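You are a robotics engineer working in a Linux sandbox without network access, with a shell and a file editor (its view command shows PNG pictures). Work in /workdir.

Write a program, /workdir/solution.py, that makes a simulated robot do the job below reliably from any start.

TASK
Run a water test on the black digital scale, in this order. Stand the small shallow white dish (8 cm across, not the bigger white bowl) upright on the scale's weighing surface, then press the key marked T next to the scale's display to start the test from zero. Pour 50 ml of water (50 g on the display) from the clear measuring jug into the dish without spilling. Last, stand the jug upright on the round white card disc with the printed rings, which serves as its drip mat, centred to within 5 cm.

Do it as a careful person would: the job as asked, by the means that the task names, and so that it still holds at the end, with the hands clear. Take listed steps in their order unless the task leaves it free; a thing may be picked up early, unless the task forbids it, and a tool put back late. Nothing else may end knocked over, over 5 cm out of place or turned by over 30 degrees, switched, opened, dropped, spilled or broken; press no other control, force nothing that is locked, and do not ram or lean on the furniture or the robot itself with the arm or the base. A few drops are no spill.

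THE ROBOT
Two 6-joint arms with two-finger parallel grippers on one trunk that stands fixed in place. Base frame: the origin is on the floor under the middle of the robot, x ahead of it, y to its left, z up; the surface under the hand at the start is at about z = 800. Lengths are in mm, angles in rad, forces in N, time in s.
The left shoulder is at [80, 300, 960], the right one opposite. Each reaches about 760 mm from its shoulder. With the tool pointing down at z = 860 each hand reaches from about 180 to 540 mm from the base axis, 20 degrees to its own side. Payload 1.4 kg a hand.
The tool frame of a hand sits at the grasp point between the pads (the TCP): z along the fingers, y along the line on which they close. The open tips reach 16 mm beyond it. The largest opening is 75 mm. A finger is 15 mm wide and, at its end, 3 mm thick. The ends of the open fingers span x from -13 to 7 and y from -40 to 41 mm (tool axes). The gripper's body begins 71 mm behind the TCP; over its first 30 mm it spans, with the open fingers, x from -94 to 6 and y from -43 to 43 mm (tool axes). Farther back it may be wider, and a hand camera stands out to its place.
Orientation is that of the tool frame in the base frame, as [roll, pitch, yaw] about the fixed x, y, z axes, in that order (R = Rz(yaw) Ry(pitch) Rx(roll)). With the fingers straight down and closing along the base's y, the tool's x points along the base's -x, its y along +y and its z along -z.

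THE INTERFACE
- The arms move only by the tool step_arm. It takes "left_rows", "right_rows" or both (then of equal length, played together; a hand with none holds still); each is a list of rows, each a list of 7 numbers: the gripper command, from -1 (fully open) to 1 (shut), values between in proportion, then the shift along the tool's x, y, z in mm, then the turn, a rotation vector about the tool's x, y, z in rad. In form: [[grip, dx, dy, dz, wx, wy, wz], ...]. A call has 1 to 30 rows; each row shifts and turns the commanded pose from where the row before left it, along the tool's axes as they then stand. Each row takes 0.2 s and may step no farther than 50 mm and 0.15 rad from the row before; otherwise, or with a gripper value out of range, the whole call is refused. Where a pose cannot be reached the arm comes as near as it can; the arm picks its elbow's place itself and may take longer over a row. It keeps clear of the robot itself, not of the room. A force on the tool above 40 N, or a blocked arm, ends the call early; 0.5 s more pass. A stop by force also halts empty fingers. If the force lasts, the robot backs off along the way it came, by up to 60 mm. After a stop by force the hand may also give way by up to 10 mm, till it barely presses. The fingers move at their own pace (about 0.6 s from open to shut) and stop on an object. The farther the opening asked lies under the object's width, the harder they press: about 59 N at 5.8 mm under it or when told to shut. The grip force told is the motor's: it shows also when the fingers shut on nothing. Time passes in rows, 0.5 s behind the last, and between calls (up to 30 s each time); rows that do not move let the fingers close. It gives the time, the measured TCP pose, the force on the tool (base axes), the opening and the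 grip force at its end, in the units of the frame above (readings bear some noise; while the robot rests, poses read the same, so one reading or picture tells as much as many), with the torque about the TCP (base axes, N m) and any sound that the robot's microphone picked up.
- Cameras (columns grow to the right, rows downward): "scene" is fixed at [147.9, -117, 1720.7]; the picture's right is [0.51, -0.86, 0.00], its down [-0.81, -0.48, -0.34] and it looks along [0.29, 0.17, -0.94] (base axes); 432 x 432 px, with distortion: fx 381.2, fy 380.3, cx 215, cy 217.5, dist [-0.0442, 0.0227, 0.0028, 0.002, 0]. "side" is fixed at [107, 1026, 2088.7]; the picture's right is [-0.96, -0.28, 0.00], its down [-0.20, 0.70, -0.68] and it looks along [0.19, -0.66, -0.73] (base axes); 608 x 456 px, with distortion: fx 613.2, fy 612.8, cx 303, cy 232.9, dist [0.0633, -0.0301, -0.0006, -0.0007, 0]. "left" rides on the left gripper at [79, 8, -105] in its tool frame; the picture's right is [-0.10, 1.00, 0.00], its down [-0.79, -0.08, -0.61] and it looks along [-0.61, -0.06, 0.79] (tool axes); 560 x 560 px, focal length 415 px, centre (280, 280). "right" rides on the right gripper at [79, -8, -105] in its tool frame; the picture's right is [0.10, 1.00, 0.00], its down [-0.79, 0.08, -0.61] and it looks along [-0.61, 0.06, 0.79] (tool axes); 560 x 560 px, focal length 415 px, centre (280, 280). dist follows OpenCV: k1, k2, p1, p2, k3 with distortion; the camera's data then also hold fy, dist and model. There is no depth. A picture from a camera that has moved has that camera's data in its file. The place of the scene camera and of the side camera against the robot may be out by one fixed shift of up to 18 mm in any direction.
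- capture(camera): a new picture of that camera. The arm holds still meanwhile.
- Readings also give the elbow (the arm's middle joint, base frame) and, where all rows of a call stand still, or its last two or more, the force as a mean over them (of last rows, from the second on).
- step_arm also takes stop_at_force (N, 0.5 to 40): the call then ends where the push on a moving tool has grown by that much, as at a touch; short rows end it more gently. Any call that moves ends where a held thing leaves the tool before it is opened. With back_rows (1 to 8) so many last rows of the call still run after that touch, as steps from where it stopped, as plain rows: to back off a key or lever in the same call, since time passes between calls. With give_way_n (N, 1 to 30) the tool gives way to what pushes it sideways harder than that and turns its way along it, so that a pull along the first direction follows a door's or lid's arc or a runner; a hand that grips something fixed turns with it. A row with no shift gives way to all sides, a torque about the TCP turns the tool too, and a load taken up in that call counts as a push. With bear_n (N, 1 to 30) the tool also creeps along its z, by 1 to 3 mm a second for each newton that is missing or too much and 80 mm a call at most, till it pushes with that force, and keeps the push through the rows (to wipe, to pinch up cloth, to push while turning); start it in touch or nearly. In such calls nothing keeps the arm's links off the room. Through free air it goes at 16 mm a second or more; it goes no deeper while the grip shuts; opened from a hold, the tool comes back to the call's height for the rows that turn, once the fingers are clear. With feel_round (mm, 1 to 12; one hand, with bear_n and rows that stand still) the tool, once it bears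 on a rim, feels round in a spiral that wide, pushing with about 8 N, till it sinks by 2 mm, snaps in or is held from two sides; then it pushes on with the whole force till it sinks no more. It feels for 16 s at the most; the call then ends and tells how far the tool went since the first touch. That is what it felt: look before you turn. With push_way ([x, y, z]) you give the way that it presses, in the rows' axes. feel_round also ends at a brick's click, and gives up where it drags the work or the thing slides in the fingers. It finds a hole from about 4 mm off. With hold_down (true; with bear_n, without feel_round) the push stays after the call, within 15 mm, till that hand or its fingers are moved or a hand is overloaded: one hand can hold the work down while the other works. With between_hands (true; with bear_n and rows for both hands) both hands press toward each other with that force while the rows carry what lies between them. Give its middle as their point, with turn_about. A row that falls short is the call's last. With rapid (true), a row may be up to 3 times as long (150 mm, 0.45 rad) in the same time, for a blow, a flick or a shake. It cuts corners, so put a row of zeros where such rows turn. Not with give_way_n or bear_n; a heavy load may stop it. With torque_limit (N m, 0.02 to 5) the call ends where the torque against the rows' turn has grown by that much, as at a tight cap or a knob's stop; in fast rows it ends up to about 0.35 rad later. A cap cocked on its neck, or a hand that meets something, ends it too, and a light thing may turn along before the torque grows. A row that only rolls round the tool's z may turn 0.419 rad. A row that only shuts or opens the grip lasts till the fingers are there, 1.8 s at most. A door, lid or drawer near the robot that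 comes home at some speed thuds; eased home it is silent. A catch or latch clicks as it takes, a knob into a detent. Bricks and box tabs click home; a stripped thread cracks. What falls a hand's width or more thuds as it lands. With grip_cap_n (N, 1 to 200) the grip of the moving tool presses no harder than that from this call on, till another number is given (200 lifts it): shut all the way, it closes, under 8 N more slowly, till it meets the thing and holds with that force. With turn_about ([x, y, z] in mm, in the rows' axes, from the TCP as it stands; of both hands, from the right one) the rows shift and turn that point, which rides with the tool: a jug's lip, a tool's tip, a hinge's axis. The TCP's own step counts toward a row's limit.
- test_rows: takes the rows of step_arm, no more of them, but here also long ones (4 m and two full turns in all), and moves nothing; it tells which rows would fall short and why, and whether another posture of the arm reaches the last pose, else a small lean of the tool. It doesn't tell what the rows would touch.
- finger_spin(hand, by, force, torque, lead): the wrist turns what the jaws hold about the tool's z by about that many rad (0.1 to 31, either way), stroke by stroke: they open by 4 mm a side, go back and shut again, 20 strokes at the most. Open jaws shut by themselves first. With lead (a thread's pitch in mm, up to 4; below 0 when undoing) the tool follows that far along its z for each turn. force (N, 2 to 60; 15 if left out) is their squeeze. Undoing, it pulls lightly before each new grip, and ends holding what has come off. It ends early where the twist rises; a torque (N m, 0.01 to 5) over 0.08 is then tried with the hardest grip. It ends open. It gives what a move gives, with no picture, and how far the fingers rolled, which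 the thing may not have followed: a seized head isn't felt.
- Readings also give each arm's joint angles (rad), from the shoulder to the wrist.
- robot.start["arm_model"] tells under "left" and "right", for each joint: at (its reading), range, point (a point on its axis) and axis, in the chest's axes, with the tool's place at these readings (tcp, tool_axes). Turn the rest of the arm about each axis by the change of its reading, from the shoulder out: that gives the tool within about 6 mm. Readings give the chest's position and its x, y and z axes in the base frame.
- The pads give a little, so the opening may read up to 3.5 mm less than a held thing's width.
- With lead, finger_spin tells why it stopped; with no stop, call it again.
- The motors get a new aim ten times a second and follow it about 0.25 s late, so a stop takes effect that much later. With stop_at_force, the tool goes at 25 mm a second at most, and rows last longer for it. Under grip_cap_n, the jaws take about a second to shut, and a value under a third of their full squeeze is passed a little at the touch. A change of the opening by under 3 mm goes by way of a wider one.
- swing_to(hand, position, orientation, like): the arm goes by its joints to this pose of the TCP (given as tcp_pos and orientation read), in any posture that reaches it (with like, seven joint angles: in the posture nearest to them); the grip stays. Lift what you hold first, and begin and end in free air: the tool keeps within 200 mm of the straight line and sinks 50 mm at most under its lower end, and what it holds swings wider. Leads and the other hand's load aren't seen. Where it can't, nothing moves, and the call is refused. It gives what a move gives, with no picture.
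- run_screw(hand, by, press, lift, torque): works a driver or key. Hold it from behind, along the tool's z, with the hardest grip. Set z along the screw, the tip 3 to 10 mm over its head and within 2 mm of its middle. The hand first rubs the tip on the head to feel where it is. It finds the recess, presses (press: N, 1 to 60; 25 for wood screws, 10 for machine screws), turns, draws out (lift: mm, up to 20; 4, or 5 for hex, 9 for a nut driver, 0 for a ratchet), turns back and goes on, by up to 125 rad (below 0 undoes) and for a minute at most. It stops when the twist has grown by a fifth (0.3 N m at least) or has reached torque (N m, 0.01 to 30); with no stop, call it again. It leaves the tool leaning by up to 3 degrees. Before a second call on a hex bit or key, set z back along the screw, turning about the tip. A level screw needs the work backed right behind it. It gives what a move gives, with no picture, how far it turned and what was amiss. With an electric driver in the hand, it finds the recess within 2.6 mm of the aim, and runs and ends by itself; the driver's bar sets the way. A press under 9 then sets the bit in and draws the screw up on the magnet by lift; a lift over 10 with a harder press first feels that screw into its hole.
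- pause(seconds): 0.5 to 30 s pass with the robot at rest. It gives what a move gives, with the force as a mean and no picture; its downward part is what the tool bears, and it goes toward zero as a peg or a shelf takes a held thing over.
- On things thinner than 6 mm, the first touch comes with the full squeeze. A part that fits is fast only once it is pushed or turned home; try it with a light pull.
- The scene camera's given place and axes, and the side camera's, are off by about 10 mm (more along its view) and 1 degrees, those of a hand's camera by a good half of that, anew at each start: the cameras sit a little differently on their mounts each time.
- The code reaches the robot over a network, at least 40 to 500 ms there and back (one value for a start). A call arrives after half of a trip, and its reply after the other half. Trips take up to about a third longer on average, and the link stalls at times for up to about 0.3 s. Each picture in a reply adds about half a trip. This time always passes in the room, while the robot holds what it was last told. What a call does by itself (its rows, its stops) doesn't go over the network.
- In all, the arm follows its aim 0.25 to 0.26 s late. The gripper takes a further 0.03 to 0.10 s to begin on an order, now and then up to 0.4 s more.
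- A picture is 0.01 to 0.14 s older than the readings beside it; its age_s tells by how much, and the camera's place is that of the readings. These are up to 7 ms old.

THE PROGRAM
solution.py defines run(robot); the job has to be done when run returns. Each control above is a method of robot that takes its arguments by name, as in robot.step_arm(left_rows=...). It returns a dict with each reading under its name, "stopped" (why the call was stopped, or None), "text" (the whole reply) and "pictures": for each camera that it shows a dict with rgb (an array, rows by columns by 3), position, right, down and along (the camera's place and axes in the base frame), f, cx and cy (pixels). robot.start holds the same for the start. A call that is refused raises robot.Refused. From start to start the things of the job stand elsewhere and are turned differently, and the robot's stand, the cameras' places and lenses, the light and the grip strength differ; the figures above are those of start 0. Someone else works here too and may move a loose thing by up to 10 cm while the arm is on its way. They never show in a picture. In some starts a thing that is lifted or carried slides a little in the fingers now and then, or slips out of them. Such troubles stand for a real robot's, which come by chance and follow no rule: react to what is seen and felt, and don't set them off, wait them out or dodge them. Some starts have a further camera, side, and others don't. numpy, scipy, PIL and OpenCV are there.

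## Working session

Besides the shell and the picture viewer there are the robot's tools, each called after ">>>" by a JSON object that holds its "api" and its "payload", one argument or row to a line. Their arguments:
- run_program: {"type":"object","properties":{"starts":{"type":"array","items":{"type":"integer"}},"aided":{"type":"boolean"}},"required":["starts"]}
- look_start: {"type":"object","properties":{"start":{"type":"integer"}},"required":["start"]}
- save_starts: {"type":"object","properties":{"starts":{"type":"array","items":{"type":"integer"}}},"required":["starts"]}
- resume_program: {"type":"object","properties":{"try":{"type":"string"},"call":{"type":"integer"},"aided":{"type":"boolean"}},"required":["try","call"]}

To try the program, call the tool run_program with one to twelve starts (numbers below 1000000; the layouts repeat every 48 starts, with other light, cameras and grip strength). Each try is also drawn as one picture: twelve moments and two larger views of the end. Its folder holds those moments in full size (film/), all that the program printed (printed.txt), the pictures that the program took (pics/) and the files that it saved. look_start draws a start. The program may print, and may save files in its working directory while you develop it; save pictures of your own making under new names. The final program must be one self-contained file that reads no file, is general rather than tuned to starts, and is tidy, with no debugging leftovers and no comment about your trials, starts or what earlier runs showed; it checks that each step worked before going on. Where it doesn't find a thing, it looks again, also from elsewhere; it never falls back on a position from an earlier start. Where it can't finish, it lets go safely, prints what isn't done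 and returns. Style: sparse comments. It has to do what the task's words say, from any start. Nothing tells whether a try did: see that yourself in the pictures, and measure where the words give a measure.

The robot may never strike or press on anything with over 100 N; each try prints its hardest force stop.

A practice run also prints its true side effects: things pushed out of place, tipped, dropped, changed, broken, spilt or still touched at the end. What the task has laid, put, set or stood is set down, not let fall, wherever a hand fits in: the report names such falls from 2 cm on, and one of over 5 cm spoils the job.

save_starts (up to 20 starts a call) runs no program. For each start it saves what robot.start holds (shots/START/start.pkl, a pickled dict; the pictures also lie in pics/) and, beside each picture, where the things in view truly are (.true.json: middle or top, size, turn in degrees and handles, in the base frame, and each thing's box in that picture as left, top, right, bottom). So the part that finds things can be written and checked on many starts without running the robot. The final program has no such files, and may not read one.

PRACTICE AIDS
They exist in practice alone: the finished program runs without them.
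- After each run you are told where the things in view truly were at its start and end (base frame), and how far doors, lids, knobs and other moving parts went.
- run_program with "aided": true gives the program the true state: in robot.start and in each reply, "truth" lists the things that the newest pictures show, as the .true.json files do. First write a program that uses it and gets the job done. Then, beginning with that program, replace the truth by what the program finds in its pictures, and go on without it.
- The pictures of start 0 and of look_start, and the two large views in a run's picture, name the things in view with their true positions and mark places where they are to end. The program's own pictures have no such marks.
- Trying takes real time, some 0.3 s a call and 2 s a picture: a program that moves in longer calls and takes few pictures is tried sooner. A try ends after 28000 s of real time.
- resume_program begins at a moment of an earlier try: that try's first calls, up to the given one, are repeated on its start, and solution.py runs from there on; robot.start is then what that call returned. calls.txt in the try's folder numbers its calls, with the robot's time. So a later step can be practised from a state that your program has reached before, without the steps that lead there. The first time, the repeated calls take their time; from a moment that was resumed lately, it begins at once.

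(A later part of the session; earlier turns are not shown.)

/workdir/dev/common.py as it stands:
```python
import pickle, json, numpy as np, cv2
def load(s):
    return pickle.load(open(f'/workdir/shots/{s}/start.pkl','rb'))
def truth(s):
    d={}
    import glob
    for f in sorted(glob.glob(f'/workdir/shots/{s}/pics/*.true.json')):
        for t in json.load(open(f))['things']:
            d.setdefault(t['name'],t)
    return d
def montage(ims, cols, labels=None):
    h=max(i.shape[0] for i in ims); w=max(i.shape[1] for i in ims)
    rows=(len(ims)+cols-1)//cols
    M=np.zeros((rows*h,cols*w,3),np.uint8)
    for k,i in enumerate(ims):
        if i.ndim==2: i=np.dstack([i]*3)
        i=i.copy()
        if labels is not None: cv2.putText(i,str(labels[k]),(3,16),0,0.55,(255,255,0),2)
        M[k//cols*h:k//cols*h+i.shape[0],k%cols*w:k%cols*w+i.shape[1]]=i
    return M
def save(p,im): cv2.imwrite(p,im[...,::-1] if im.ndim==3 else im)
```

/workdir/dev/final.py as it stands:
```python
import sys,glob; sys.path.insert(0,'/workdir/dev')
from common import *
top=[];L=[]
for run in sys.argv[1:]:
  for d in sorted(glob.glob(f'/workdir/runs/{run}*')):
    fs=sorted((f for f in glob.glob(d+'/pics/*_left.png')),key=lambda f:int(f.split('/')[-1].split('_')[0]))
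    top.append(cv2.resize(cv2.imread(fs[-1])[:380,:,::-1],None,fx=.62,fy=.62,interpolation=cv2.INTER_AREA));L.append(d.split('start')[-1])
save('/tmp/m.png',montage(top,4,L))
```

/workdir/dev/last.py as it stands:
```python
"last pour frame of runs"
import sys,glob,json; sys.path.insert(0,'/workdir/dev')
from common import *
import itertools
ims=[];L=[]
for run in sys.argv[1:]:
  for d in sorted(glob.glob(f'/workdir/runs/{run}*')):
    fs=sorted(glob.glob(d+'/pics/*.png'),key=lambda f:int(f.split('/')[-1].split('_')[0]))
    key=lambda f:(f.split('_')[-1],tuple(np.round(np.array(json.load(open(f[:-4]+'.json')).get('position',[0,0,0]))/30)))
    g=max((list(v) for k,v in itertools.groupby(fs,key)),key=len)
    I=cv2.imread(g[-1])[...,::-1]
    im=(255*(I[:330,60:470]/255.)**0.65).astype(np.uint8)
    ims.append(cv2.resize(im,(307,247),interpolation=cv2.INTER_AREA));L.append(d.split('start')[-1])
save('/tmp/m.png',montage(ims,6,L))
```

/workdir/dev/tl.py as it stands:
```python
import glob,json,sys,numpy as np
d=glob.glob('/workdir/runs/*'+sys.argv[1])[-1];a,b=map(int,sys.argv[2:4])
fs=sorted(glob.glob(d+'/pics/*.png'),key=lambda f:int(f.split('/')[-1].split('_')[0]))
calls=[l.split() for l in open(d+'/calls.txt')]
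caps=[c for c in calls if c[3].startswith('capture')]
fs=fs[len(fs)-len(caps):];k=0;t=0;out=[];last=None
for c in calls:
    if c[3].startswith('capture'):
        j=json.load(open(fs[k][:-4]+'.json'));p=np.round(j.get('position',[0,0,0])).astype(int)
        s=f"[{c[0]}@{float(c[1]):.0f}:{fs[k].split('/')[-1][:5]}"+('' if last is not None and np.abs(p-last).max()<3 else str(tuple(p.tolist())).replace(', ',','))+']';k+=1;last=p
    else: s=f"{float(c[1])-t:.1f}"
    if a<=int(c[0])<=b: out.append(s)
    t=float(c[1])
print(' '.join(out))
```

View /tmp/f92.png

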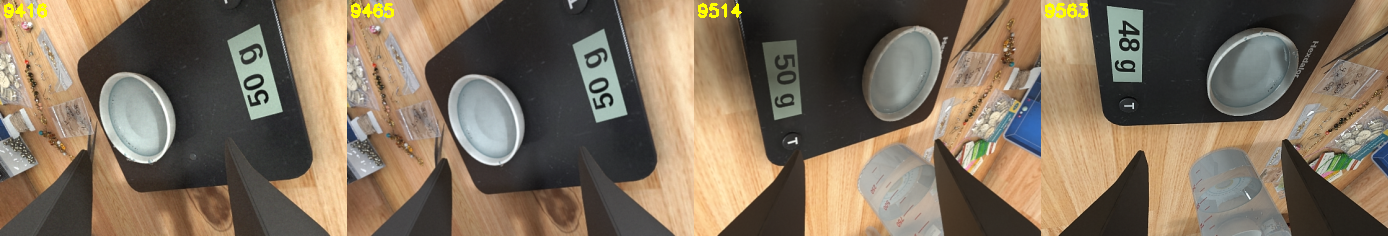

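>>> {"api": "run_program", "payload": {
  "starts": [9612,9661,9711,9766]
}}

```text
start 9612: the program ran to its end; ended at 351 s after 237 calls; force stops 0; side effects: none; picture: runs/093_start9612/film.png
truly, at the start (base frame, mm): dip dish middle [459.0, 302.0, 815.0], turned 152.0 degrees; kitchen scale pan top [658.0, 40.0, 818.0], turned -90.0 degrees; kitchen scale tare button middle [554.0, -15.0, 819.0], slid to -0.0 (shut 0.0, open 2.0); measuring jug middle [484.0, -260.0, 872.0], turned -8.0 degrees; braiding disc middle [713.0, -109.0, 801.0], turned -83.0 degrees; spray bottle middle [405.0, 525.0, 935.0], turned -180.0 degrees; gift box lid middle [645.0, 255.0, 824.0], turned -86.0 degrees; gift box middle [645.0, 255.0, 815.0], turned -86.0 degrees; sponge middle [515.0, 525.0, 816.0]; spray bottle trigger middle [442.0, 525.0, 1025.0], turned to -0.0 degrees (shut 0.0, open 20.0); silver bangle middle [645.0, 430.0, 804.0], turned -90.0 degrees; resin pendant middle [713.0, 373.0, 803.0], turned -30.0 degrees; copper wire reel middle [740.0, 285.0, 810.0], turned -90.0 degrees; silver ring middle [715.0, 430.0, 803.0], turned -90.0 degrees; kitchen scale middle [640.0, 40.0, 809.0], turned -90.0 degrees
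truly, at the end (base frame, mm): dip dish middle [646.0, 40.0, 833.0], turned 103.0 degrees; kitchen scale pan top [658.0, 40.0, 818.0], turned -90.0 degrees; kitchen scale tare button middle [554.0, -15.0, 819.0], slid to -0.0 (shut 0.0, open 2.0); measuring jug middle [707.0, -117.0, 874.0], turned -103.0 degrees; braiding disc middle [713.0, -109.0, 801.0], turned -83.0 degrees; spray bottle trigger middle [442.0, 525.0, 1025.0], turned to -0.0 degrees (shut 0.0, open 20.0); spray bottle middle [405.0, 525.0, 935.0], turned -180.0 degrees
truly, parts that move: kitchen scale tare button slides from 0 (shut) to 2 (open) mm: -0 at the start, -0 to 2 on the way, -0 at the end; spray bottle trigger turns from 0 (shut) to 20 (open) degrees: -0 at the start, -0 to -0 on the way, -0 at the end; tweezer leg turns from 0 (shut) to 8 (open) degrees: -0 at the start, -0 to -0 on the way, -0 at the end; amber bracelet first link turns from 0 (shut) to 100 (open) degrees: -0 at the start, -0 to -0 on the way, -0 at the end; amber bracelet second link turns from 0 (shut) to 100 (open) degrees: -0 at the start, -0 to -0 on the way, -0 at the end; earring hook turns from 0 (shut) to 80 (open) degrees: 0 at the start, 0 to 0 on the way, 0 at the end; green bag zip turns from 0 (shut) to 80 (open) degrees: -0 at the start, -0 to -0 on the way, -0 at the end; dark bracelet last link turns from 0 (shut) to 100 (open) degrees: -0 at the start, -0 to -0 on the way, -0 at the end
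the dish is not where it was
the display shows 49 g
done

start 9661: the program ran to its end; ended at 456 s after 286 calls; force stops 0; side effects: none; picture: runs/093_start9661/film.png
truly, at the start (base frame, mm): dip dish middle [464.0, 293.0, 815.0], turned 136.0 degrees; kitchen scale pan top [708.0, 90.0, 818.0], turned -90.0 degrees; kitchen scale tare button middle [604.0, 35.0, 819.0], slid to -0.0 (shut 0.0, open 2.0); measuring jug middle [579.0, -193.0, 872.0], turned 82.0 degrees; braiding disc middle [705.0, -295.0, 801.0], turned -120.0 degrees; spray bottle middle [455.0, 575.0, 935.0], turned -180.0 degrees; spray bottle trigger middle [492.0, 575.0, 1025.0], turned to -0.0 degrees (shut 0.0, open 20.0); sponge middle [565.0, 575.0, 816.0]; steel bench block middle [695.0, -520.0, 810.0], turned -85.0 degrees; chasing hammer middle [423.0, -747.0, 812.0], turned 88.0 degrees; order card middle [535.0, -685.0, 800.0], turned -87.0 degrees; copper blank middle [765.0, -525.0, 801.0], turned -90.0 degrees; rubber stamp middle [690.0, -630.0, 839.0], turned -10.0 degrees; silver bangle middle [695.0, 480.0, 804.0], turned -90.0 degrees
truly, at the end (base frame, mm): dip dish middle [710.0, 89.0, 833.0], turned 103.0 degrees; kitchen scale pan top [708.0, 90.0, 818.0], turned -90.0 degrees; kitchen scale tare button middle [604.0, 35.0, 819.0], slid to -0.0 (shut 0.0, open 2.0); measuring jug middle [703.0, -311.0, 874.0], turned -69.0 degrees; braiding disc middle [705.0, -295.0, 801.0], turned -120.0 degrees; spray bottle trigger middle [492.0, 575.0, 1025.0], turned to -0.0 degrees (shut 0.0, open 20.0); spray bottle middle [455.0, 575.0, 935.0], turned -180.0 degrees
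truly, parts that move: kitchen scale tare button slides from 0 (shut) to 2 (open) mm: -0 at the start, -0 to 1.2 on the way, -0 at the end; spray bottle trigger turns from 0 (shut) to 20 (open) degrees: -0 at the start, -0 to -0 on the way, -0 at the end; tweezer leg turns from 0 (shut) to 8 (open) degrees: -0 at the start, -0 to -0 on the way, -0 at the end; amber bracelet second link turns from 0 (shut) to 100 (open) degrees: -0 at the start, -0 to -0 on the way, -0 at the end; eye pin bag zip turns from 0 (shut) to 80 (open) degrees: -0 at the start, -0 to -0 on the way, -0 at the end; dark bracelet last link turns from 0 (shut) to 100 (open) degrees: -0 at the start, -0 to -0 on the way, -0 at the end; dark bracelet fifth link turns from 0 (shut) to 100 (open) degrees: -0 at the start, -0 to -0 on the way, -0 at the end; press lever turns from -60 (shut) to 2 (open) degrees: -60 at the start, -60 to -60 on the way, -60 at the end
the display shows 49 g
done

start 9711: the program ran to its end; ended at 490 s after 264 calls; force stops 0; side effects: none; picture: runs/093_start9711/film.png
truly, at the start (base frame, mm): dip dish middle [445.0, 392.0, 815.0], turned -148.0 degrees; kitchen scale pan top [658.0, 140.0, 818.0], turned -90.0 degrees; kitchen scale tare button middle [554.0, 85.0, 819.0], slid to -0.0 (shut 0.0, open 2.0); measuring jug middle [421.0, -184.0, 872.0], turned 52.0 degrees; braiding disc middle [649.0, -150.0, 801.0], turned 151.0 degrees; spray bottle middle [405.0, 625.0, 935.0], turned -180.0 degrees; steel bench block middle [645.0, -470.0, 810.0], turned -85.0 degrees; spray bottle trigger middle [442.0, 625.0, 1025.0], turned to -0.0 degrees (shut 0.0, open 20.0); copper blank middle [715.0, -475.0, 801.0], turned -90.0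 degrees; leather tag middle [762.0, -424.0, 801.0], turned -96.0 degrees; bead bowl middle [795.0, -310.0, 826.0], turned -90.0 degrees; rubber stamp middle [640.0, -580.0, 839.0], turned -10.0 degrees; sponge middle [515.0, 625.0, 816.0]; leather tag middle [800.0, -420.0, 801.0], turned -82.0 degrees; order card middle [485.0, -635.0, 800.0], turned -87.0 degrees; chasing hammer middle [373.0, -697.0, 812.0], turned 88.0 degrees
truly, at the end (base frame, mm): dip dish middle [640.0, 120.0, 833.0], turned 156.0 degrees; kitchen scale pan top [658.0, 140.0, 818.0], turned -90.0 degrees; kitchen scale tare button middle [554.0, 85.0, 819.0], slid to -0.0 (shut 0.0, open 2.0); measuring jug middle [643.0, -154.0, 874.0], turned -104.0 degrees; braiding disc middle [649.0, -150.0, 801.0], turned 151.0 degrees; spray bottle trigger middle [442.0, 625.0, 1025.0], turned to -0.0 degrees (shut 0.0, open 20.0); spray bottle middle [405.0, 625.0, 935.0], turned -180.0 degrees
truly, parts that move: kitchen scale tare button slides from 0 (shut) to 2 (open) mm: -0 at the start, -0 to 1.1 on the way, -0 at the end; spray bottle trigger turns from 0 (shut) to 20 (open) degrees: -0 at the start, -0 to -0 on the way, -0 at the end; tweezer leg turns from 0 (shut) to 8 (open) degrees: -0 at the start, -0 to -0 on the way, -0 at the end; amber bracelet first link turns from 0 (shut) to 100 (open) degrees: -0 at the start, -0 to -0 on the way, -0 at the end; eye pin bag zip turns from 0 (shut) to 80 (open) degrees: -0 at the start, -0 to -0 on the way, -0 at the end; green bag zip turns from 0 (shut) to 80 (open) degrees: -0 at the start, -0 to -0 on the way, -0 at the end; dark bracelet last link turns from 0 (shut) to 100 (open) degrees: -0 at the start, -0 to -0 on the way, -0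 at the end
the left arm was stopped: stopped in row 15 (left hand): the held thing left the tool; the commanded pose is now the measured one
the right arm was stopped: stopped in row 12 (right hand): the held thing left the tool; the commanded pose is now the measured one
the display shows 50 g
done

start 9766: the program ran to its end; ended at 440 s after 306 calls; force stops 0; side effects: none; picture: runs/093_start9766/film.png
truly, at the start (base frame, mm): dip dish middle [518.0, 328.0, 815.0], turned -130.0 degrees; kitchen scale pan top [708.0, 90.0, 818.0], turned -90.0 degrees; kitchen scale tare button middle [604.0, 35.0, 819.0], slid to -0.0 (shut 0.0, open 2.0); measuring jug middle [455.0, -217.0, 872.0], turned 58.0 degrees; braiding disc middle [715.0, -250.0, 801.0], turned 81.0 degrees; spray bottle middle [455.0, 575.0, 935.0], turned -180.0 degrees; spray bottle trigger middle [492.0, 575.0, 1025.0], turned to -0.0 degrees (shut 0.0, open 20.0); chasing hammer middle [423.0, -747.0, 812.0], turned 88.0 degrees; order card middle [535.0, -685.0, 800.0], turned -87.0 degrees; sponge middle [565.0, 575.0, 816.0]; steel bench block middle [695.0, -520.0, 810.0], turned -85.0 degrees; rubber stamp middle [690.0, -630.0, 839.0], turned -10.0 degrees; copper blank middle [765.0, -525.0, 801.0], turned -90.0 degrees; leather tag middle [812.0, -474.0, 801.0], turned -96.0 degrees
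truly, at the end (base frame, mm): dip dish middle [703.0, 91.0, 833.0], turned -175.0 degrees; kitchen scale pan top [708.0, 90.0, 818.0], turned -90.0 degrees; kitchen scale tare button middle [604.0, 35.0, 819.0], slid to -0.0 (shut 0.0, open 2.0); measuring jug middle [714.0, -264.0, 874.0], turned -75.0 degrees; braiding disc middle [715.0, -250.0, 801.0], turned 81.0 degrees; spray bottle trigger middle [492.0, 575.0, 1025.0], turned to -0.0 degrees (shut 0.0, open 20.0); spray bottle middle [455.0, 575.0, 935.0], turned -180.0 degrees
truly, parts that move: kitchen scale tare button slides from 0 (shut) to 2 (open) mm: -0 at the start, -0 to 1.7 on the way, -0 at the end; spray bottle trigger turns from 0 (shut) to 20 (open) degrees: -0 at the start, -0 to -0 on the way, -0 at the end; tweezer leg turns from 0 (shut) to 8 (open) degrees: -0 at the start, -0 to -0 on the way, -0 at the end; amber bracelet first link turns from 0 (shut) to 100 (open) degrees: -0 at the start, -0 to -0 on the way, -0 at the end; amber bracelet second link turns from 0 (shut) to 100 (open) degrees: -0 at the start, -0 to -0 on the way, -0 at the end; head pin bag zip turns from 0 (shut) to 80 (open) degrees: -0 at the start, -0 to -0 on the way, -0 at the end; dark bracelet last link turns from 0 (shut) to 100 (open) degrees: -0 at the start, -0 to -0 on the way, -0 at the end; dark bracelet fifth link turns from 0 (shut) to 100 (open) degrees: -0 at the start, -0 to -0 on the way, -0 at the end
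the display shows 50 g
done
```

```bash
cd /workdir && python3 dev/final.py 093 && cp /tmp/m.png /tmp/f93.png; timeout 500 python3 dev/wet.py 093; grep -n -i "left the tool\|stopped" runs/093_start9711/calls.txt | head
```

```text
9612 F0 B0 dt 0.2: |None |None |None None |None |None |None |None |None |None |None |None |None |None |None |None None None None None None |None None None None None None |None None None None None None None None None |None None None
9661 F0 B0 dt 0.3: |None |None |None None |None |None |None |None |None |None |None |None |None |None |None |None |None |None None None None None |None None None None None None None None None None None None None None None None None None None None None None |None None None
9711 F0 B0 dt 0.6: |0 |9 11 13 |22 26 30 33 35 38 40 43 45 47 |50 50 50
9766 F0 B0 dt 0.2: |0 |2 3 4 4 5 6 7 7 |11 13 15 15 15 17 18 18 |24 27 27 28 30 31 32 32 33 34 35 36 37 37 38 39 40 41 41 42 43 43 44 45 45 46 46 47 |50 50 50
numpy/_core/fromnumeric.py:3860: RuntimeWarning: Mean of empty slice.
  return _methods._mean(a, axis=axis, dtype=dtype,
numpy/_core/_methods.py:136: RuntimeWarning: invalid value encountered in divide
  ret = um.true_divide(
numpy/_core/fromnumeric.py:3860: RuntimeWarning: Mean of empty slice.
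  return _methods._mean(a, axis=axis, dtype=dtype,
numpy/_core/_methods.py:136: RuntimeWarning: invalid value encountered in divide
  ret = um.true_divide(
```

View /tmp/f93.png

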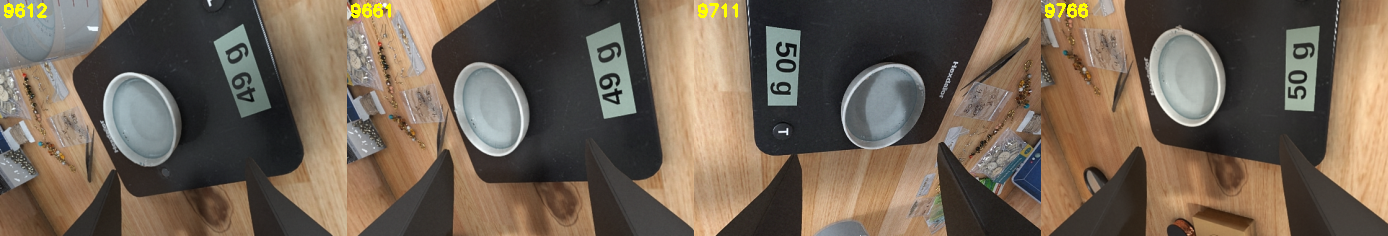

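View /workdir/runs/093_start9711/film.png

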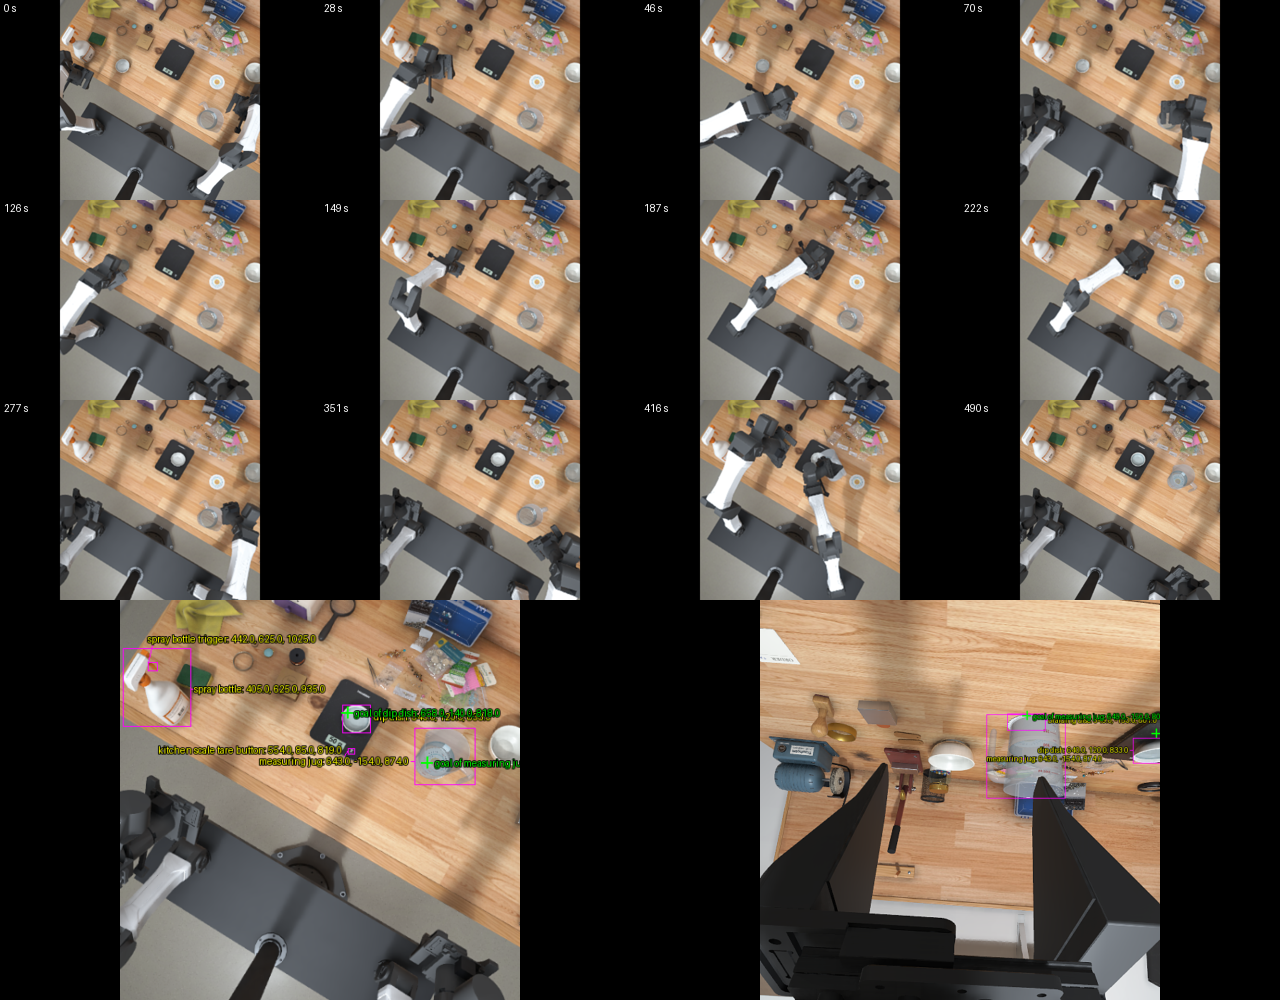

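```bash
cd /workdir && python3 dev/last.py 093 && cp /tmp/m.png /tmp/l93.png; python3 dev/tl.py 9711 60 200 2>/dev/null | awk 'NR%1==0' | grep -n -i "stop\|left the" | head
```

```text
(no output)
```

View /tmp/l93.png

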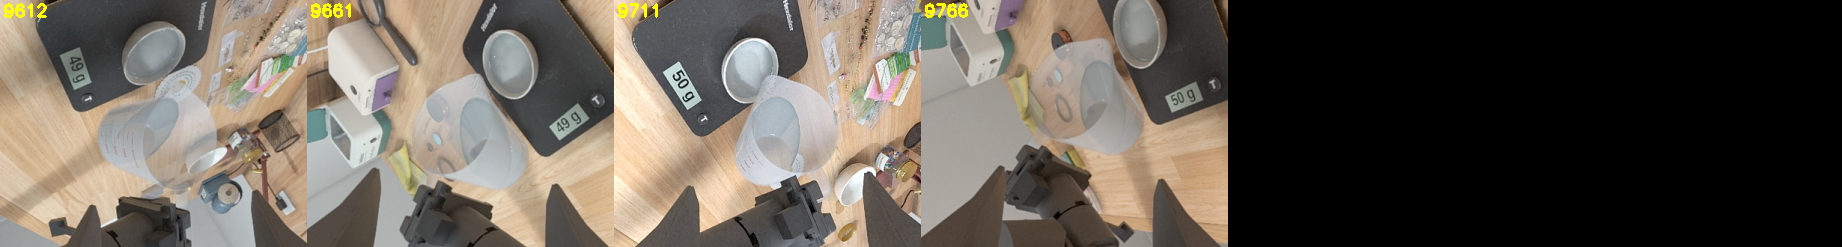

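>>> {"api": "run_program", "payload": {
  "starts": [9815,9865,9920,9975]
}}

```text
start 9815: the program ran to its end; ended at 629 s after 347 calls; force stops 0; side effects: none; picture: runs/094_start9815/film.png
truly, at the start (base frame, mm): dip dish middle [477.0, 258.0, 815.0], turned 9.0 degrees; kitchen scale pan top [708.0, 190.0, 818.0], turned -90.0 degrees; kitchen scale tare button middle [604.0, 135.0, 819.0], slid to -0.0 (shut 0.0, open 2.0); measuring jug middle [494.0, -212.0, 872.0], turned -90.0 degrees; braiding disc middle [689.0, -67.0, 801.0], turned -147.0 degrees; kitchen scale middle [690.0, 190.0, 809.0], turned -90.0 degrees; gift box lid middle [695.0, 405.0, 824.0], turned -86.0 degrees; chasing hammer middle [423.0, -647.0, 812.0], turned 88.0 degrees; gift box middle [695.0, 405.0, 815.0], turned -86.0 degrees; order card middle [535.0, -585.0, 800.0], turned -87.0 degrees; spray bottle middle [455.0, 675.0, 935.0], turned -180.0 degrees; steel bench block middle [695.0, -420.0, 810.0], turned -85.0 degrees; silver bangle middle [695.0, 580.0, 804.0], turned -90.0 degrees; sponge middle [565.0, 675.0, 816.0]; copper wire reel middle [790.0, 435.0, 810.0], turned -90.0 degrees; resin pendant middle [763.0, 523.0, 803.0], turned -30.0 degrees
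truly, at the end (base frame, mm): dip dish middle [705.0, 189.0, 833.0], turned -13.0 degrees; kitchen scale pan top [708.0, 190.0, 818.0], turned -90.0 degrees; kitchen scale tare button middle [604.0, 135.0, 819.0], slid to -0.0 (shut 0.0, open 2.0); measuring jug middle [692.0, -81.0, 874.0], turned -70.0 degrees; braiding disc middle [689.0, -67.0, 801.0], turned -147.0 degrees
truly, parts that move: kitchen scale tare button slides from 0 (shut) to 2 (open) mm: -0 at the start, -0 to 0.9 on the way, -0 at the end; tweezer leg turns from 0 (shut) to 8 (open) degrees: -0 at the start, -0 to -0 on the way, -0 at the end; amber bracelet first link turns from 0 (shut) to 100 (open) degrees: -0 at the start, -0 to -0 on the way, -0 at the end; head pin bag zip turns from 0 (shut) to 80 (open) degrees: -0 at the start, -0 to -0 on the way, -0 at the end; dark bracelet last link turns from 0 (shut) to 100 (open) degrees: -0 at the start, -0 to -0 on the way, -0 at the end; dark bracelet fifth link turns from 0 (shut) to 100 (open) degrees: -0 at the start, -0 to -0 on the way, -0 at the end; spray bottle trigger turns from 0 (shut) to 20 (open) degrees: -0 at the start, -0 to -0 on the way, -0 at the end; green bag zip turns from 0 (shut) to 80 (open) degrees: -0 at the start, -0 to -0 on the way, -0 at the end
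the display cannot be read
the left arm was stopped: stopped in row 12 (left hand): the held thing left the tool; the commanded pose is now the measured one
the display shows 48 g
done

start 9865: the program ran to its end; ended at 423 s after 246 calls; force stops 0; side effects: none; picture: runs/094_start9865/film.png
truly, at the start (base frame, mm): dip dish middle [477.0, 291.0, 815.0], turned -83.0 degrees; kitchen scale pan top [658.0, 90.0, 818.0], turned -90.0 degrees; kitchen scale tare button middle [554.0, 35.0, 819.0], slid to -0.0 (shut 0.0, open 2.0); measuring jug middle [440.0, -305.0, 872.0], turned -27.0 degrees; braiding disc middle [644.0, -197.0, 801.0], turned 12.0 degrees; gift box lid middle [645.0, 305.0, 824.0], turned -86.0 degrees; gift box middle [645.0, 305.0, 815.0], turned -86.0 degrees; spray bottle middle [405.0, 575.0, 935.0], turned -180.0 degrees; sponge middle [515.0, 575.0, 816.0]; silver bangle middle [645.0, 480.0, 804.0], turned -90.0 degrees; kitchen scale middle [640.0, 90.0, 809.0], turned -90.0 degrees; crimp bead packet middle [795.0, -96.0, 802.0], turned -90.0 degrees; eye pin bag middle [818.0, -158.0, 801.0], turned -90.0 degrees; resin pendant middle [713.0, 423.0, 803.0], turned -30.0 degrees; bead bowl middle [795.0, -360.0, 826.0], turned -90.0 degrees; copper wire reel middle [740.0, 335.0, 810.0], turned -90.0 degrees
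truly, at the end (base frame, mm): dip dish middle [639.0, 78.0, 833.0], turned -150.0 degrees; kitchen scale pan top [658.0, 90.0, 818.0], turned -90.0 degrees; kitchen scale tare button middle [554.0, 35.0, 819.0], slid to -0.0 (shut 0.0, open 2.0); measuring jug middle [645.0, -199.0, 874.0], turned -107.0 degrees; braiding disc middle [644.0, -197.0, 801.0], turned 12.0 degrees; spray bottle middle [405.0, 575.0, 935.0], turned -180.0 degrees
truly, parts that move: kitchen scale tare button slides from 0 (shut) to 2 (open) mm: -0 at the start, -0 to 2 on the way, -0 at the end; dark bracelet last link turns from 0 (shut) to 100 (open) degrees: -0 at the start, -0 to -0 on the way, -0 at the end; tweezer leg turns from 0 (shut) to 8 (open) degrees: -0 at the start, -0 to -0 on the way, -0 at the end; head pin bag zip turns from 0 (shut) to 80 (open) degrees: -0 at the start, -0 to -0 on the way, -0 at the end; amber bracelet first link turns from 0 (shut) to 100 (open) degrees: -0 at the start, -0 to -0 on the way, -0 at the end; amber bracelet second link turns from 0 (shut) to 100 (open) degrees: -0 at the start, -0 to -0 on the way, -0 at the end; eye pin bag zip turns from 0 (shut) to 80 (open) degrees: -0 at the start, -0 to -0 on the way, -0 at the end; green bag zip turns from 0 (shut) to 80 (open) degrees: -0 at the start, -0 to -0 on the way, -0 at the end
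the left arm was stopped: stopped in row 17 (left hand): the held thing left the tool; the commanded pose is now the measured one
the dish is no longer where it was put
the display shows 50 g
done

start 9920: the program ran to its end; ended at 296 s after 216 calls; force stops 0; side effects: none; picture: runs/094_start9920/film.png
truly, at the start (base frame, mm): dip dish middle [407.0, 242.0, 815.0], turned 108.0 degrees; kitchen scale pan top [658.0, 40.0, 818.0], turned -90.0 degrees; kitchen scale tare button middle [554.0, -15.0, 819.0], slid to -0.0 (shut 0.0, open 2.0); measuring jug middle [462.0, -330.0, 872.0], turned -156.0 degrees; braiding disc middle [607.0, -180.0, 801.0], turned -165.0 degrees; spray bottle middle [405.0, 525.0, 935.0], turned -180.0 degrees; gift box lid middle [645.0, 255.0, 824.0], turned -86.0 degrees; gift box middle [645.0, 255.0, 815.0], turned -86.0 degrees; sponge middle [515.0, 525.0, 816.0]; spray bottle trigger middle [442.0, 525.0, 1025.0], turned to -0.0 degrees (shut 0.0, open 20.0); silver bangle middle [645.0, 430.0, 804.0], turned -90.0 degrees; resin pendant middle [713.0, 373.0, 803.0], turned -30.0 degrees; copper wire reel middle [740.0, 285.0, 810.0], turned -90.0 degrees; silver ring middle [715.0, 430.0, 803.0], turned -90.0 degrees; kitchen scale middle [640.0, 40.0, 809.0], turned -90.0 degrees
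truly, at the end (base frame, mm): dip dish middle [655.0, 41.0, 833.0], turned 76.0 degrees; kitchen scale pan top [658.0, 40.0, 818.0], turned -90.0 degrees; kitchen scale tare button middle [554.0, -15.0, 819.0], slid to -0.0 (shut 0.0, open 2.0); measuring jug middle [601.0, -187.0, 874.0], turned -106.0 degrees; braiding disc middle [607.0, -180.0, 801.0], turned -165.0 degrees; spray bottle trigger middle [442.0, 525.0, 1025.0], turned to -0.0 degrees (shut 0.0, open 20.0); spray bottle middle [405.0, 525.0, 935.0], turned -180.0 degrees
truly, parts that move: kitchen scale tare button slides from 0 (shut) to 2 (open) mm: -0 at the start, -0 to 0.6 on the way, -0 at the end; spray bottle trigger turns from 0 (shut) to 20 (open) degrees: -0 at the start, -0 to -0 on the way, -0 at the end; eye pin bag zip turns from 0 (shut) to 80 (open) degrees: -0 at the start, -0 to -0 on the way, -0 at the end; amber bracelet second link turns from 0 (shut) to 100 (open) degrees: -0 at the start, -0 to -0 on the way, -0 at the end; dark bracelet fifth link turns from 0 (shut) to 100 (open) degrees: -0 at the start, -0 to -0 on the way, -0 at the end; dark bracelet second link turns from 0 (shut) to 100 (open) degrees: 0 at the start, 0 to 0 on the way, 0 at the end; tweezer leg turns from 0 (shut) to 8 (open) degrees: -0 at the start, -0 to -0 on the way, -0 at the end; head pin bag zip turns from 0 (shut) to 80 (open) degrees: -0 at the start, -0 to -0 on the way, -0 at the end
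the display shows 49 g
done

start 9975: the program ran to its end; ended at 556 s after 332 calls; force stops 0; side effects: none; picture: runs/094_start9975/film.png
truly, at the start (base frame, mm): dip dish middle [476.0, 328.0, 815.0], turned -134.0 degrees; kitchen scale pan top [758.0, 140.0, 818.0], turned -90.0 degrees; kitchen scale tare button middle [654.0, 85.0, 819.0], slid to -0.0 (shut 0.0, open 2.0); measuring jug middle [492.0, -189.0, 872.0], turned -167.0 degrees; braiding disc middle [777.0, -80.0, 801.0], turned 13.0 degrees; spray bottle middle [505.0, 625.0, 935.0], turned -180.0 degrees; spray bottle trigger middle [542.0, 625.0, 1025.0], turned to -0.0 degrees (shut 0.0, open 20.0); sponge middle [615.0, 625.0, 816.0]; chasing hammer middle [473.0, -697.0, 812.0], turned 88.0 degrees; order card middle [585.0, -635.0, 800.0], turned -87.0 degrees
truly, at the end (base frame, mm): dip dish middle [737.0, 140.0, 833.0], turned -170.0 degrees; kitchen scale pan top [758.0, 140.0, 818.0], turned -90.0 degrees; kitchen scale tare button middle [654.0, 85.0, 819.0], slid to -0.0 (shut 0.0, open 2.0); measuring jug middle [746.0, -102.0, 874.0], turned -92.0 degrees; braiding disc middle [777.0, -80.0, 801.0], turned 13.0 degrees
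truly, parts that move: kitchen scale tare button slides from 0 (shut) to 2 (open) mm: -0 at the start, -0 to 0.8 on the way, -0 at the end; spray bottle trigger turns from 0 (shut) to 20 (open) degrees: -0 at the start, -0 to -0 on the way, -0 at the end; tweezer leg turns from 0 (shut) to 8 (open) degrees: -0 at the start, -0 to -0 on the way, -0 at the end; head pin bag zip turns from 0 (shut) to 80 (open) degrees: -0 at the start, -0 to -0 on the way, -0 at the end; amber bracelet first link turns from 0 (shut) to 100 (open) degrees: -0 at the start, -0 to -0 on the way, -0 at the end; eye pin bag zip turns from 0 (shut) to 80 (open) degrees: -0 at the start, -0 to -0 on the way, -0 at the end; dark bracelet last link turns from 0 (shut) to 100 (open) degrees: -0 at the start, -0 to -0 on the way, -0 at the end; green bag zip turns from 0 (shut) to 80 (open) degrees: -0 at the start, -0 to -0 on the way, -0 at the end
the display shows 51 g
done
```

```bash
cd /workdir && python3 dev/final.py 094 && cp /tmp/m.png /tmp/f94.png; timeout 500 python3 dev/wet.py 094 2>/dev/null; cat dev/tl.py; ls runs/094_start9815; head -5 runs/094_start9815/calls.txt | cut -c1-300
```

```text
9815 F103 B377 dt 0.4: |0 |4 6 8 |15 17 20<F38><B72> |30 34<F31><B139> 38 41<B46> 44 |48<B36> None None None None
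9865 F0 B0 dt 0.5: |0 |7 9 11 |22 27 32 35 38 41 44 |50 50 50
9920 F36 B0 dt 0.2: |0 |6 8 10 10 12 13 |19 22 23 25 27 28 29 31 32 33 34 35 36 37 38 39 40 40 41 42 43 43 44 44 45 46 47 47 48 |49 49 49
9975 F12 B11 dt 0.3: |0 |3 4 7 8 |17 22 24 27 30 33 34 37 39 41 43 45 |51 51 51
import glob,json,sys,numpy as np
d=glob.glob('/workdir/runs/*'+sys.argv[1])[-1];a,b=map(int,sys.argv[2:4])
fs=sorted(glob.glob(d+'/pics/*.png'),key=lambda f:int(f.split('/')[-1].split('_')[0]))
calls=[l.split() for l in open(d+'/calls.txt')]
caps=[c for c in calls if c[3].startswith('capture')]
fs=fs[len(fs)-len(caps):];k=0;t=0;out=[];last=None
for c in calls:
    if c[3].startswith('capture'):
        j=json.load(open(fs[k][:-4]+'.json'));p=np.round(j.get('position',[0,0,0])).astype(int)
        s=f"[{c[0]}@{float(c[1]):.0f}:{fs[k].split('/')[-1][:5]}"+('' if last is not None and np.abs(p-last).max()<3 else str(tuple(p.tolist())).replace(', ',','))+']';k+=1;last=p
    else: s=f"{float(c[1])-t:.1f}"
    if a<=int(c[0])<=b: out.append(s)
    t=float(c[1])
print(' '.join(out))
calls.txt
film
film.png
pics
printed.txt
solution.py
1 2.5 s step_arm
2 6.5 s step_arm
3 9.2 s step_arm
4 12.4 s step_arm
5 15.2 s step_arm
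```

View /tmp/f94.png

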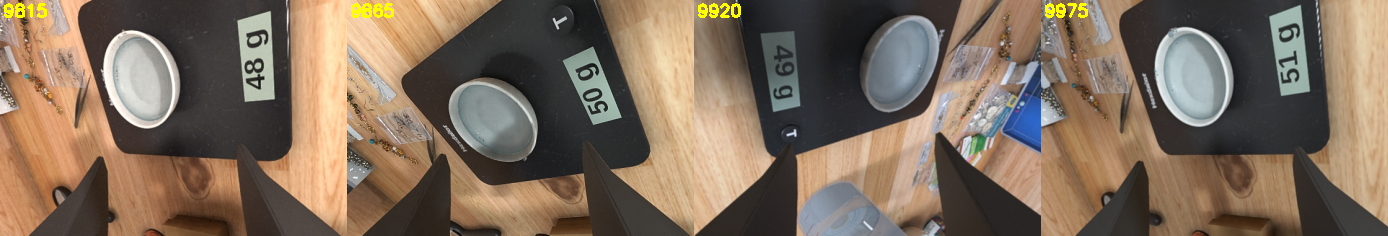

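View /workdir/runs/094_start9815/film.png

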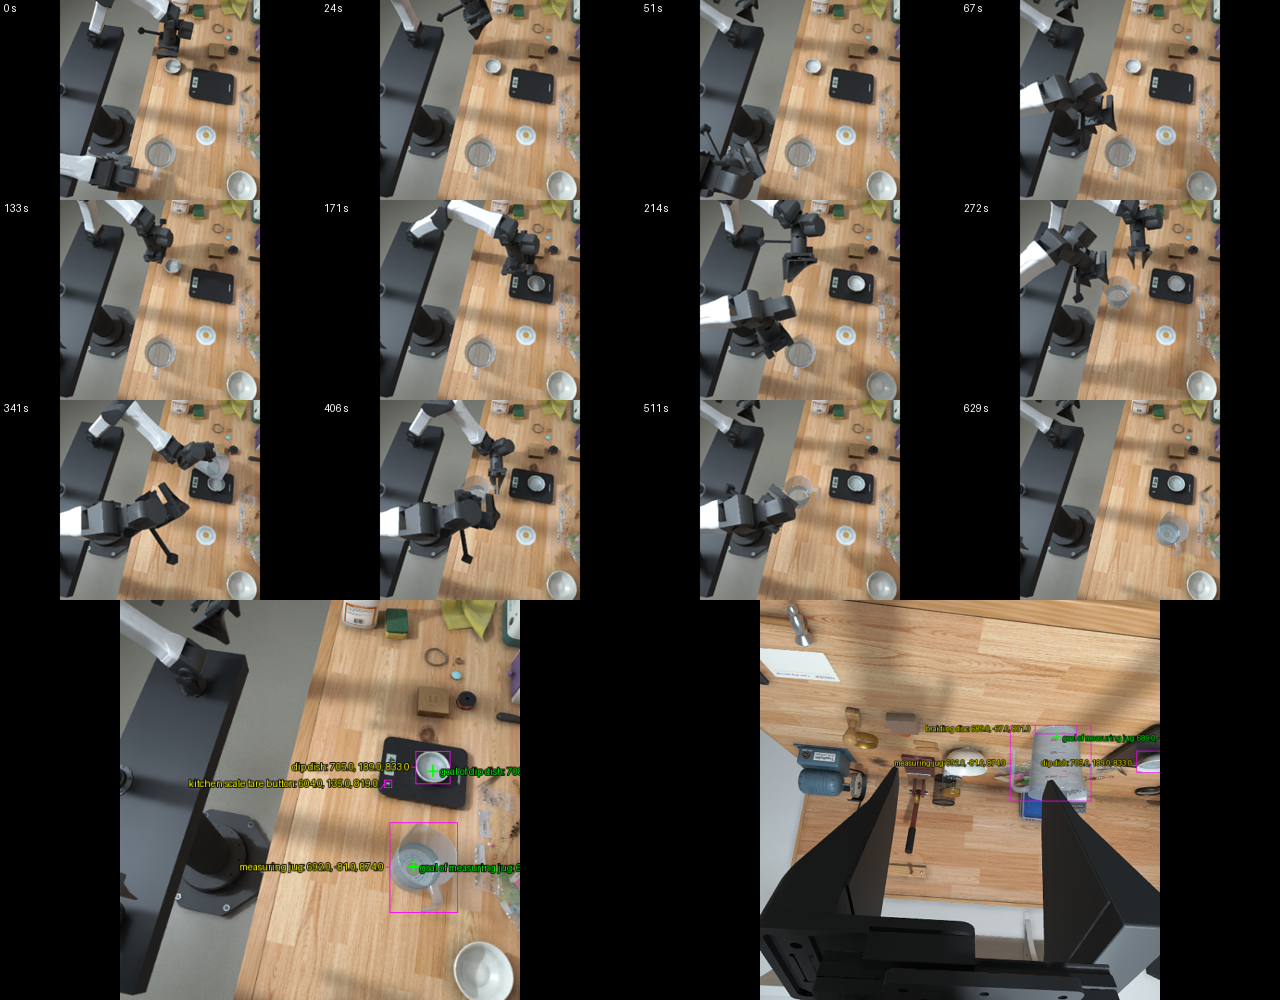

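View /workdir/runs/094_start9975/film.png

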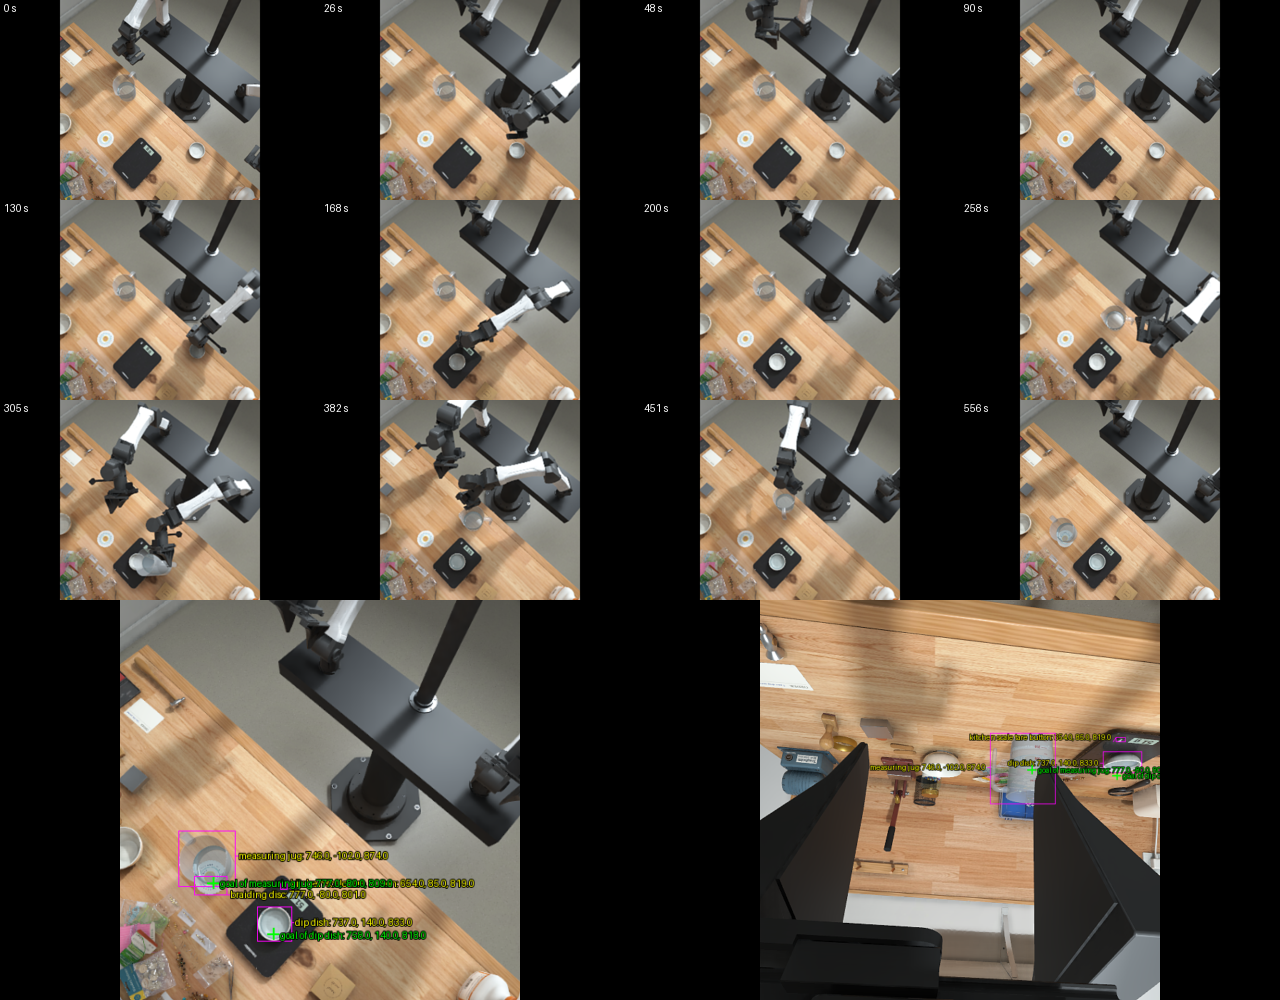

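```bash
cd /workdir && python3 dev/tl.py 9815 170 290; cat runs/094_start9815/printed.txt; sed -n 773,800p solution.py
```

```text
[170@321:198_r] 1.2 [172@323:201_r] 1.2 [174@324:203_r] 1.2 [176@326:205_r] 1.1 [178@327:207_r] 1.1 [180@328:209_r] 1.1 [182@330:211_r] 1.1 [184@331:213_r] [185@332:214_r] [186@332:215_r] 1.2 [188@334:217_r] [189@334:218_r] [190@334:219_r] 1.1 [192@336:221_r] [193@336:222_r] [194@337:223_r] [195@337:224_r] [196@338:225_r] 1.5 2.3 [199@342:229_r] [200@342:230_r] [201@343:231_r] [202@343:232_r] [203@343:233_r] 2.0 4.0 7.2 2.0 3.4 4.4 4.0 1.2 [212@372:243_l(299,152,1143)] 3.5 1.2 [215@377:246_l(485,248,1120)] 3.2 4.5 1.1 [219@386:251_r(302,-92,1166)] [220@386:252_r] 1.9 [222@388:254_r] 1.9 [224@391:256_r] 1.5 [226@392:258_r] 1.4 [228@394:260_r] 1.2 0.9 2.4 4.4 3.6 1.2 [235@408:268_r(468,-228,1121)] 7.6 [237@416:270_r] 2.1 0.9 1.0 [241@420:274_r] [242@421:275_r] 2.2 3.7 7.3 1.9 3.4 4.6 3.9 1.2 [251@449:285_l(296,156,1141)] 3.6 1.2 [254@454:288_l(481,251,1116)] 5.7 4.5 1.1 [258@466:293_r(307,-94,1167)] [259@466:294_r] 1.5 [261@468:296_r] 1.7 [263@470:298_r] 1.8 [265@472:300_r] 1.6 [267@474:302_r] 1.1 2.4 4.4 3.5 1.8 2.8 3.7 4.4 1.2 [277@499:313_r(330,-137,1171)] 2.8 1.2 [280@504:316_r(337,72,1147)] 2.1 1.2 [283@507:319_r(251,110,1145)] 2.8 1.1 [286@511:323_r(280,-85,1188)] 4.9 3.7 1.2 [290@522:327_l(271,202,1163)]
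the display cannot be read
the left arm was stopped: stopped in row 12 (left hand): the held thing left the tool; the commanded pose is now the measured one
the display shows 48 g
done
class Scale(Block):
    """The display is on the -x side."""

    name, height, least, mix, turns = "scale", 18.0, 0.58, BRIGHT, np.arange(0, 360, 10)
    HALF = np.array([110.0, 84.0])
    PAN, KEY, DISPLAY = np.array([18.0, 0, 18]), np.array([-86.0, -55, 21]), np.array([-85.0, 0, 18])
    WINDOW = rectangle(DISPLAY[0], 12.25, 30.25, height, 1, (10, 6))
    BODY = np.vstack([WINDOW[::2], rectangle(0, *HALF, 12, -1, (5, 6))])

    def edges(self, eye, detailed):
        return self.WINDOW if detailed else self.BODY

    def hull(self):
        return self.BODY[:, 0]

    def read(self, view, pose):
        """The grams on the display, or None."""
        green = view.colours(sheet(pose @ shift(*self.DISPLAY), 12, 30, 0.25))[0][..., 1] + 1
        ink = 1 - green / cv2.GaussianBlur(cv2.dilate(green, np.ones((25, 25))), (0, 0), 6)
        ink = np.pad(ink[4:-4, 4:-4], 12)
        matches = np.array([cv2.matchTemplate(ink, glyph, cv2.TM_CCOEFF_NORMED)[8:20].max(0) for glyph in GLYPHS])
        for count in (3, 2, 1):
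            columns = np.round(65 + 47.6 * (np.arange(count) - (count - 1) / 2)).astype(int)
            scores = np.array([matches[:, column - 6:column + 7].max(1) for column in columns])
            if scores.max(1).min() > 0.78:
                return int("".join(map(str, scores.argmax(1))))
        return None
```

```bash
cd /workdir && python3 - <<'E'
import sys,glob; sys.path.insert(0,'dev')
from common import *
import cv2,numpy as np
d='runs/094_start9815/pics/'
ks=['225','229','230','231','233','268','270','274','275']
ims=[cv2.cvtColor(cv2.imread(glob.glob(d+k+'_*.png')[0]),cv2.COLOR_BGR2RGB) for k in ks]
ims=[cv2.resize(i,(420,420),interpolation=cv2.INTER_AREA) for i in ims]
save('/tmp/m.png',montage(ims,5,ks))
E
```

```text
(no output)
```

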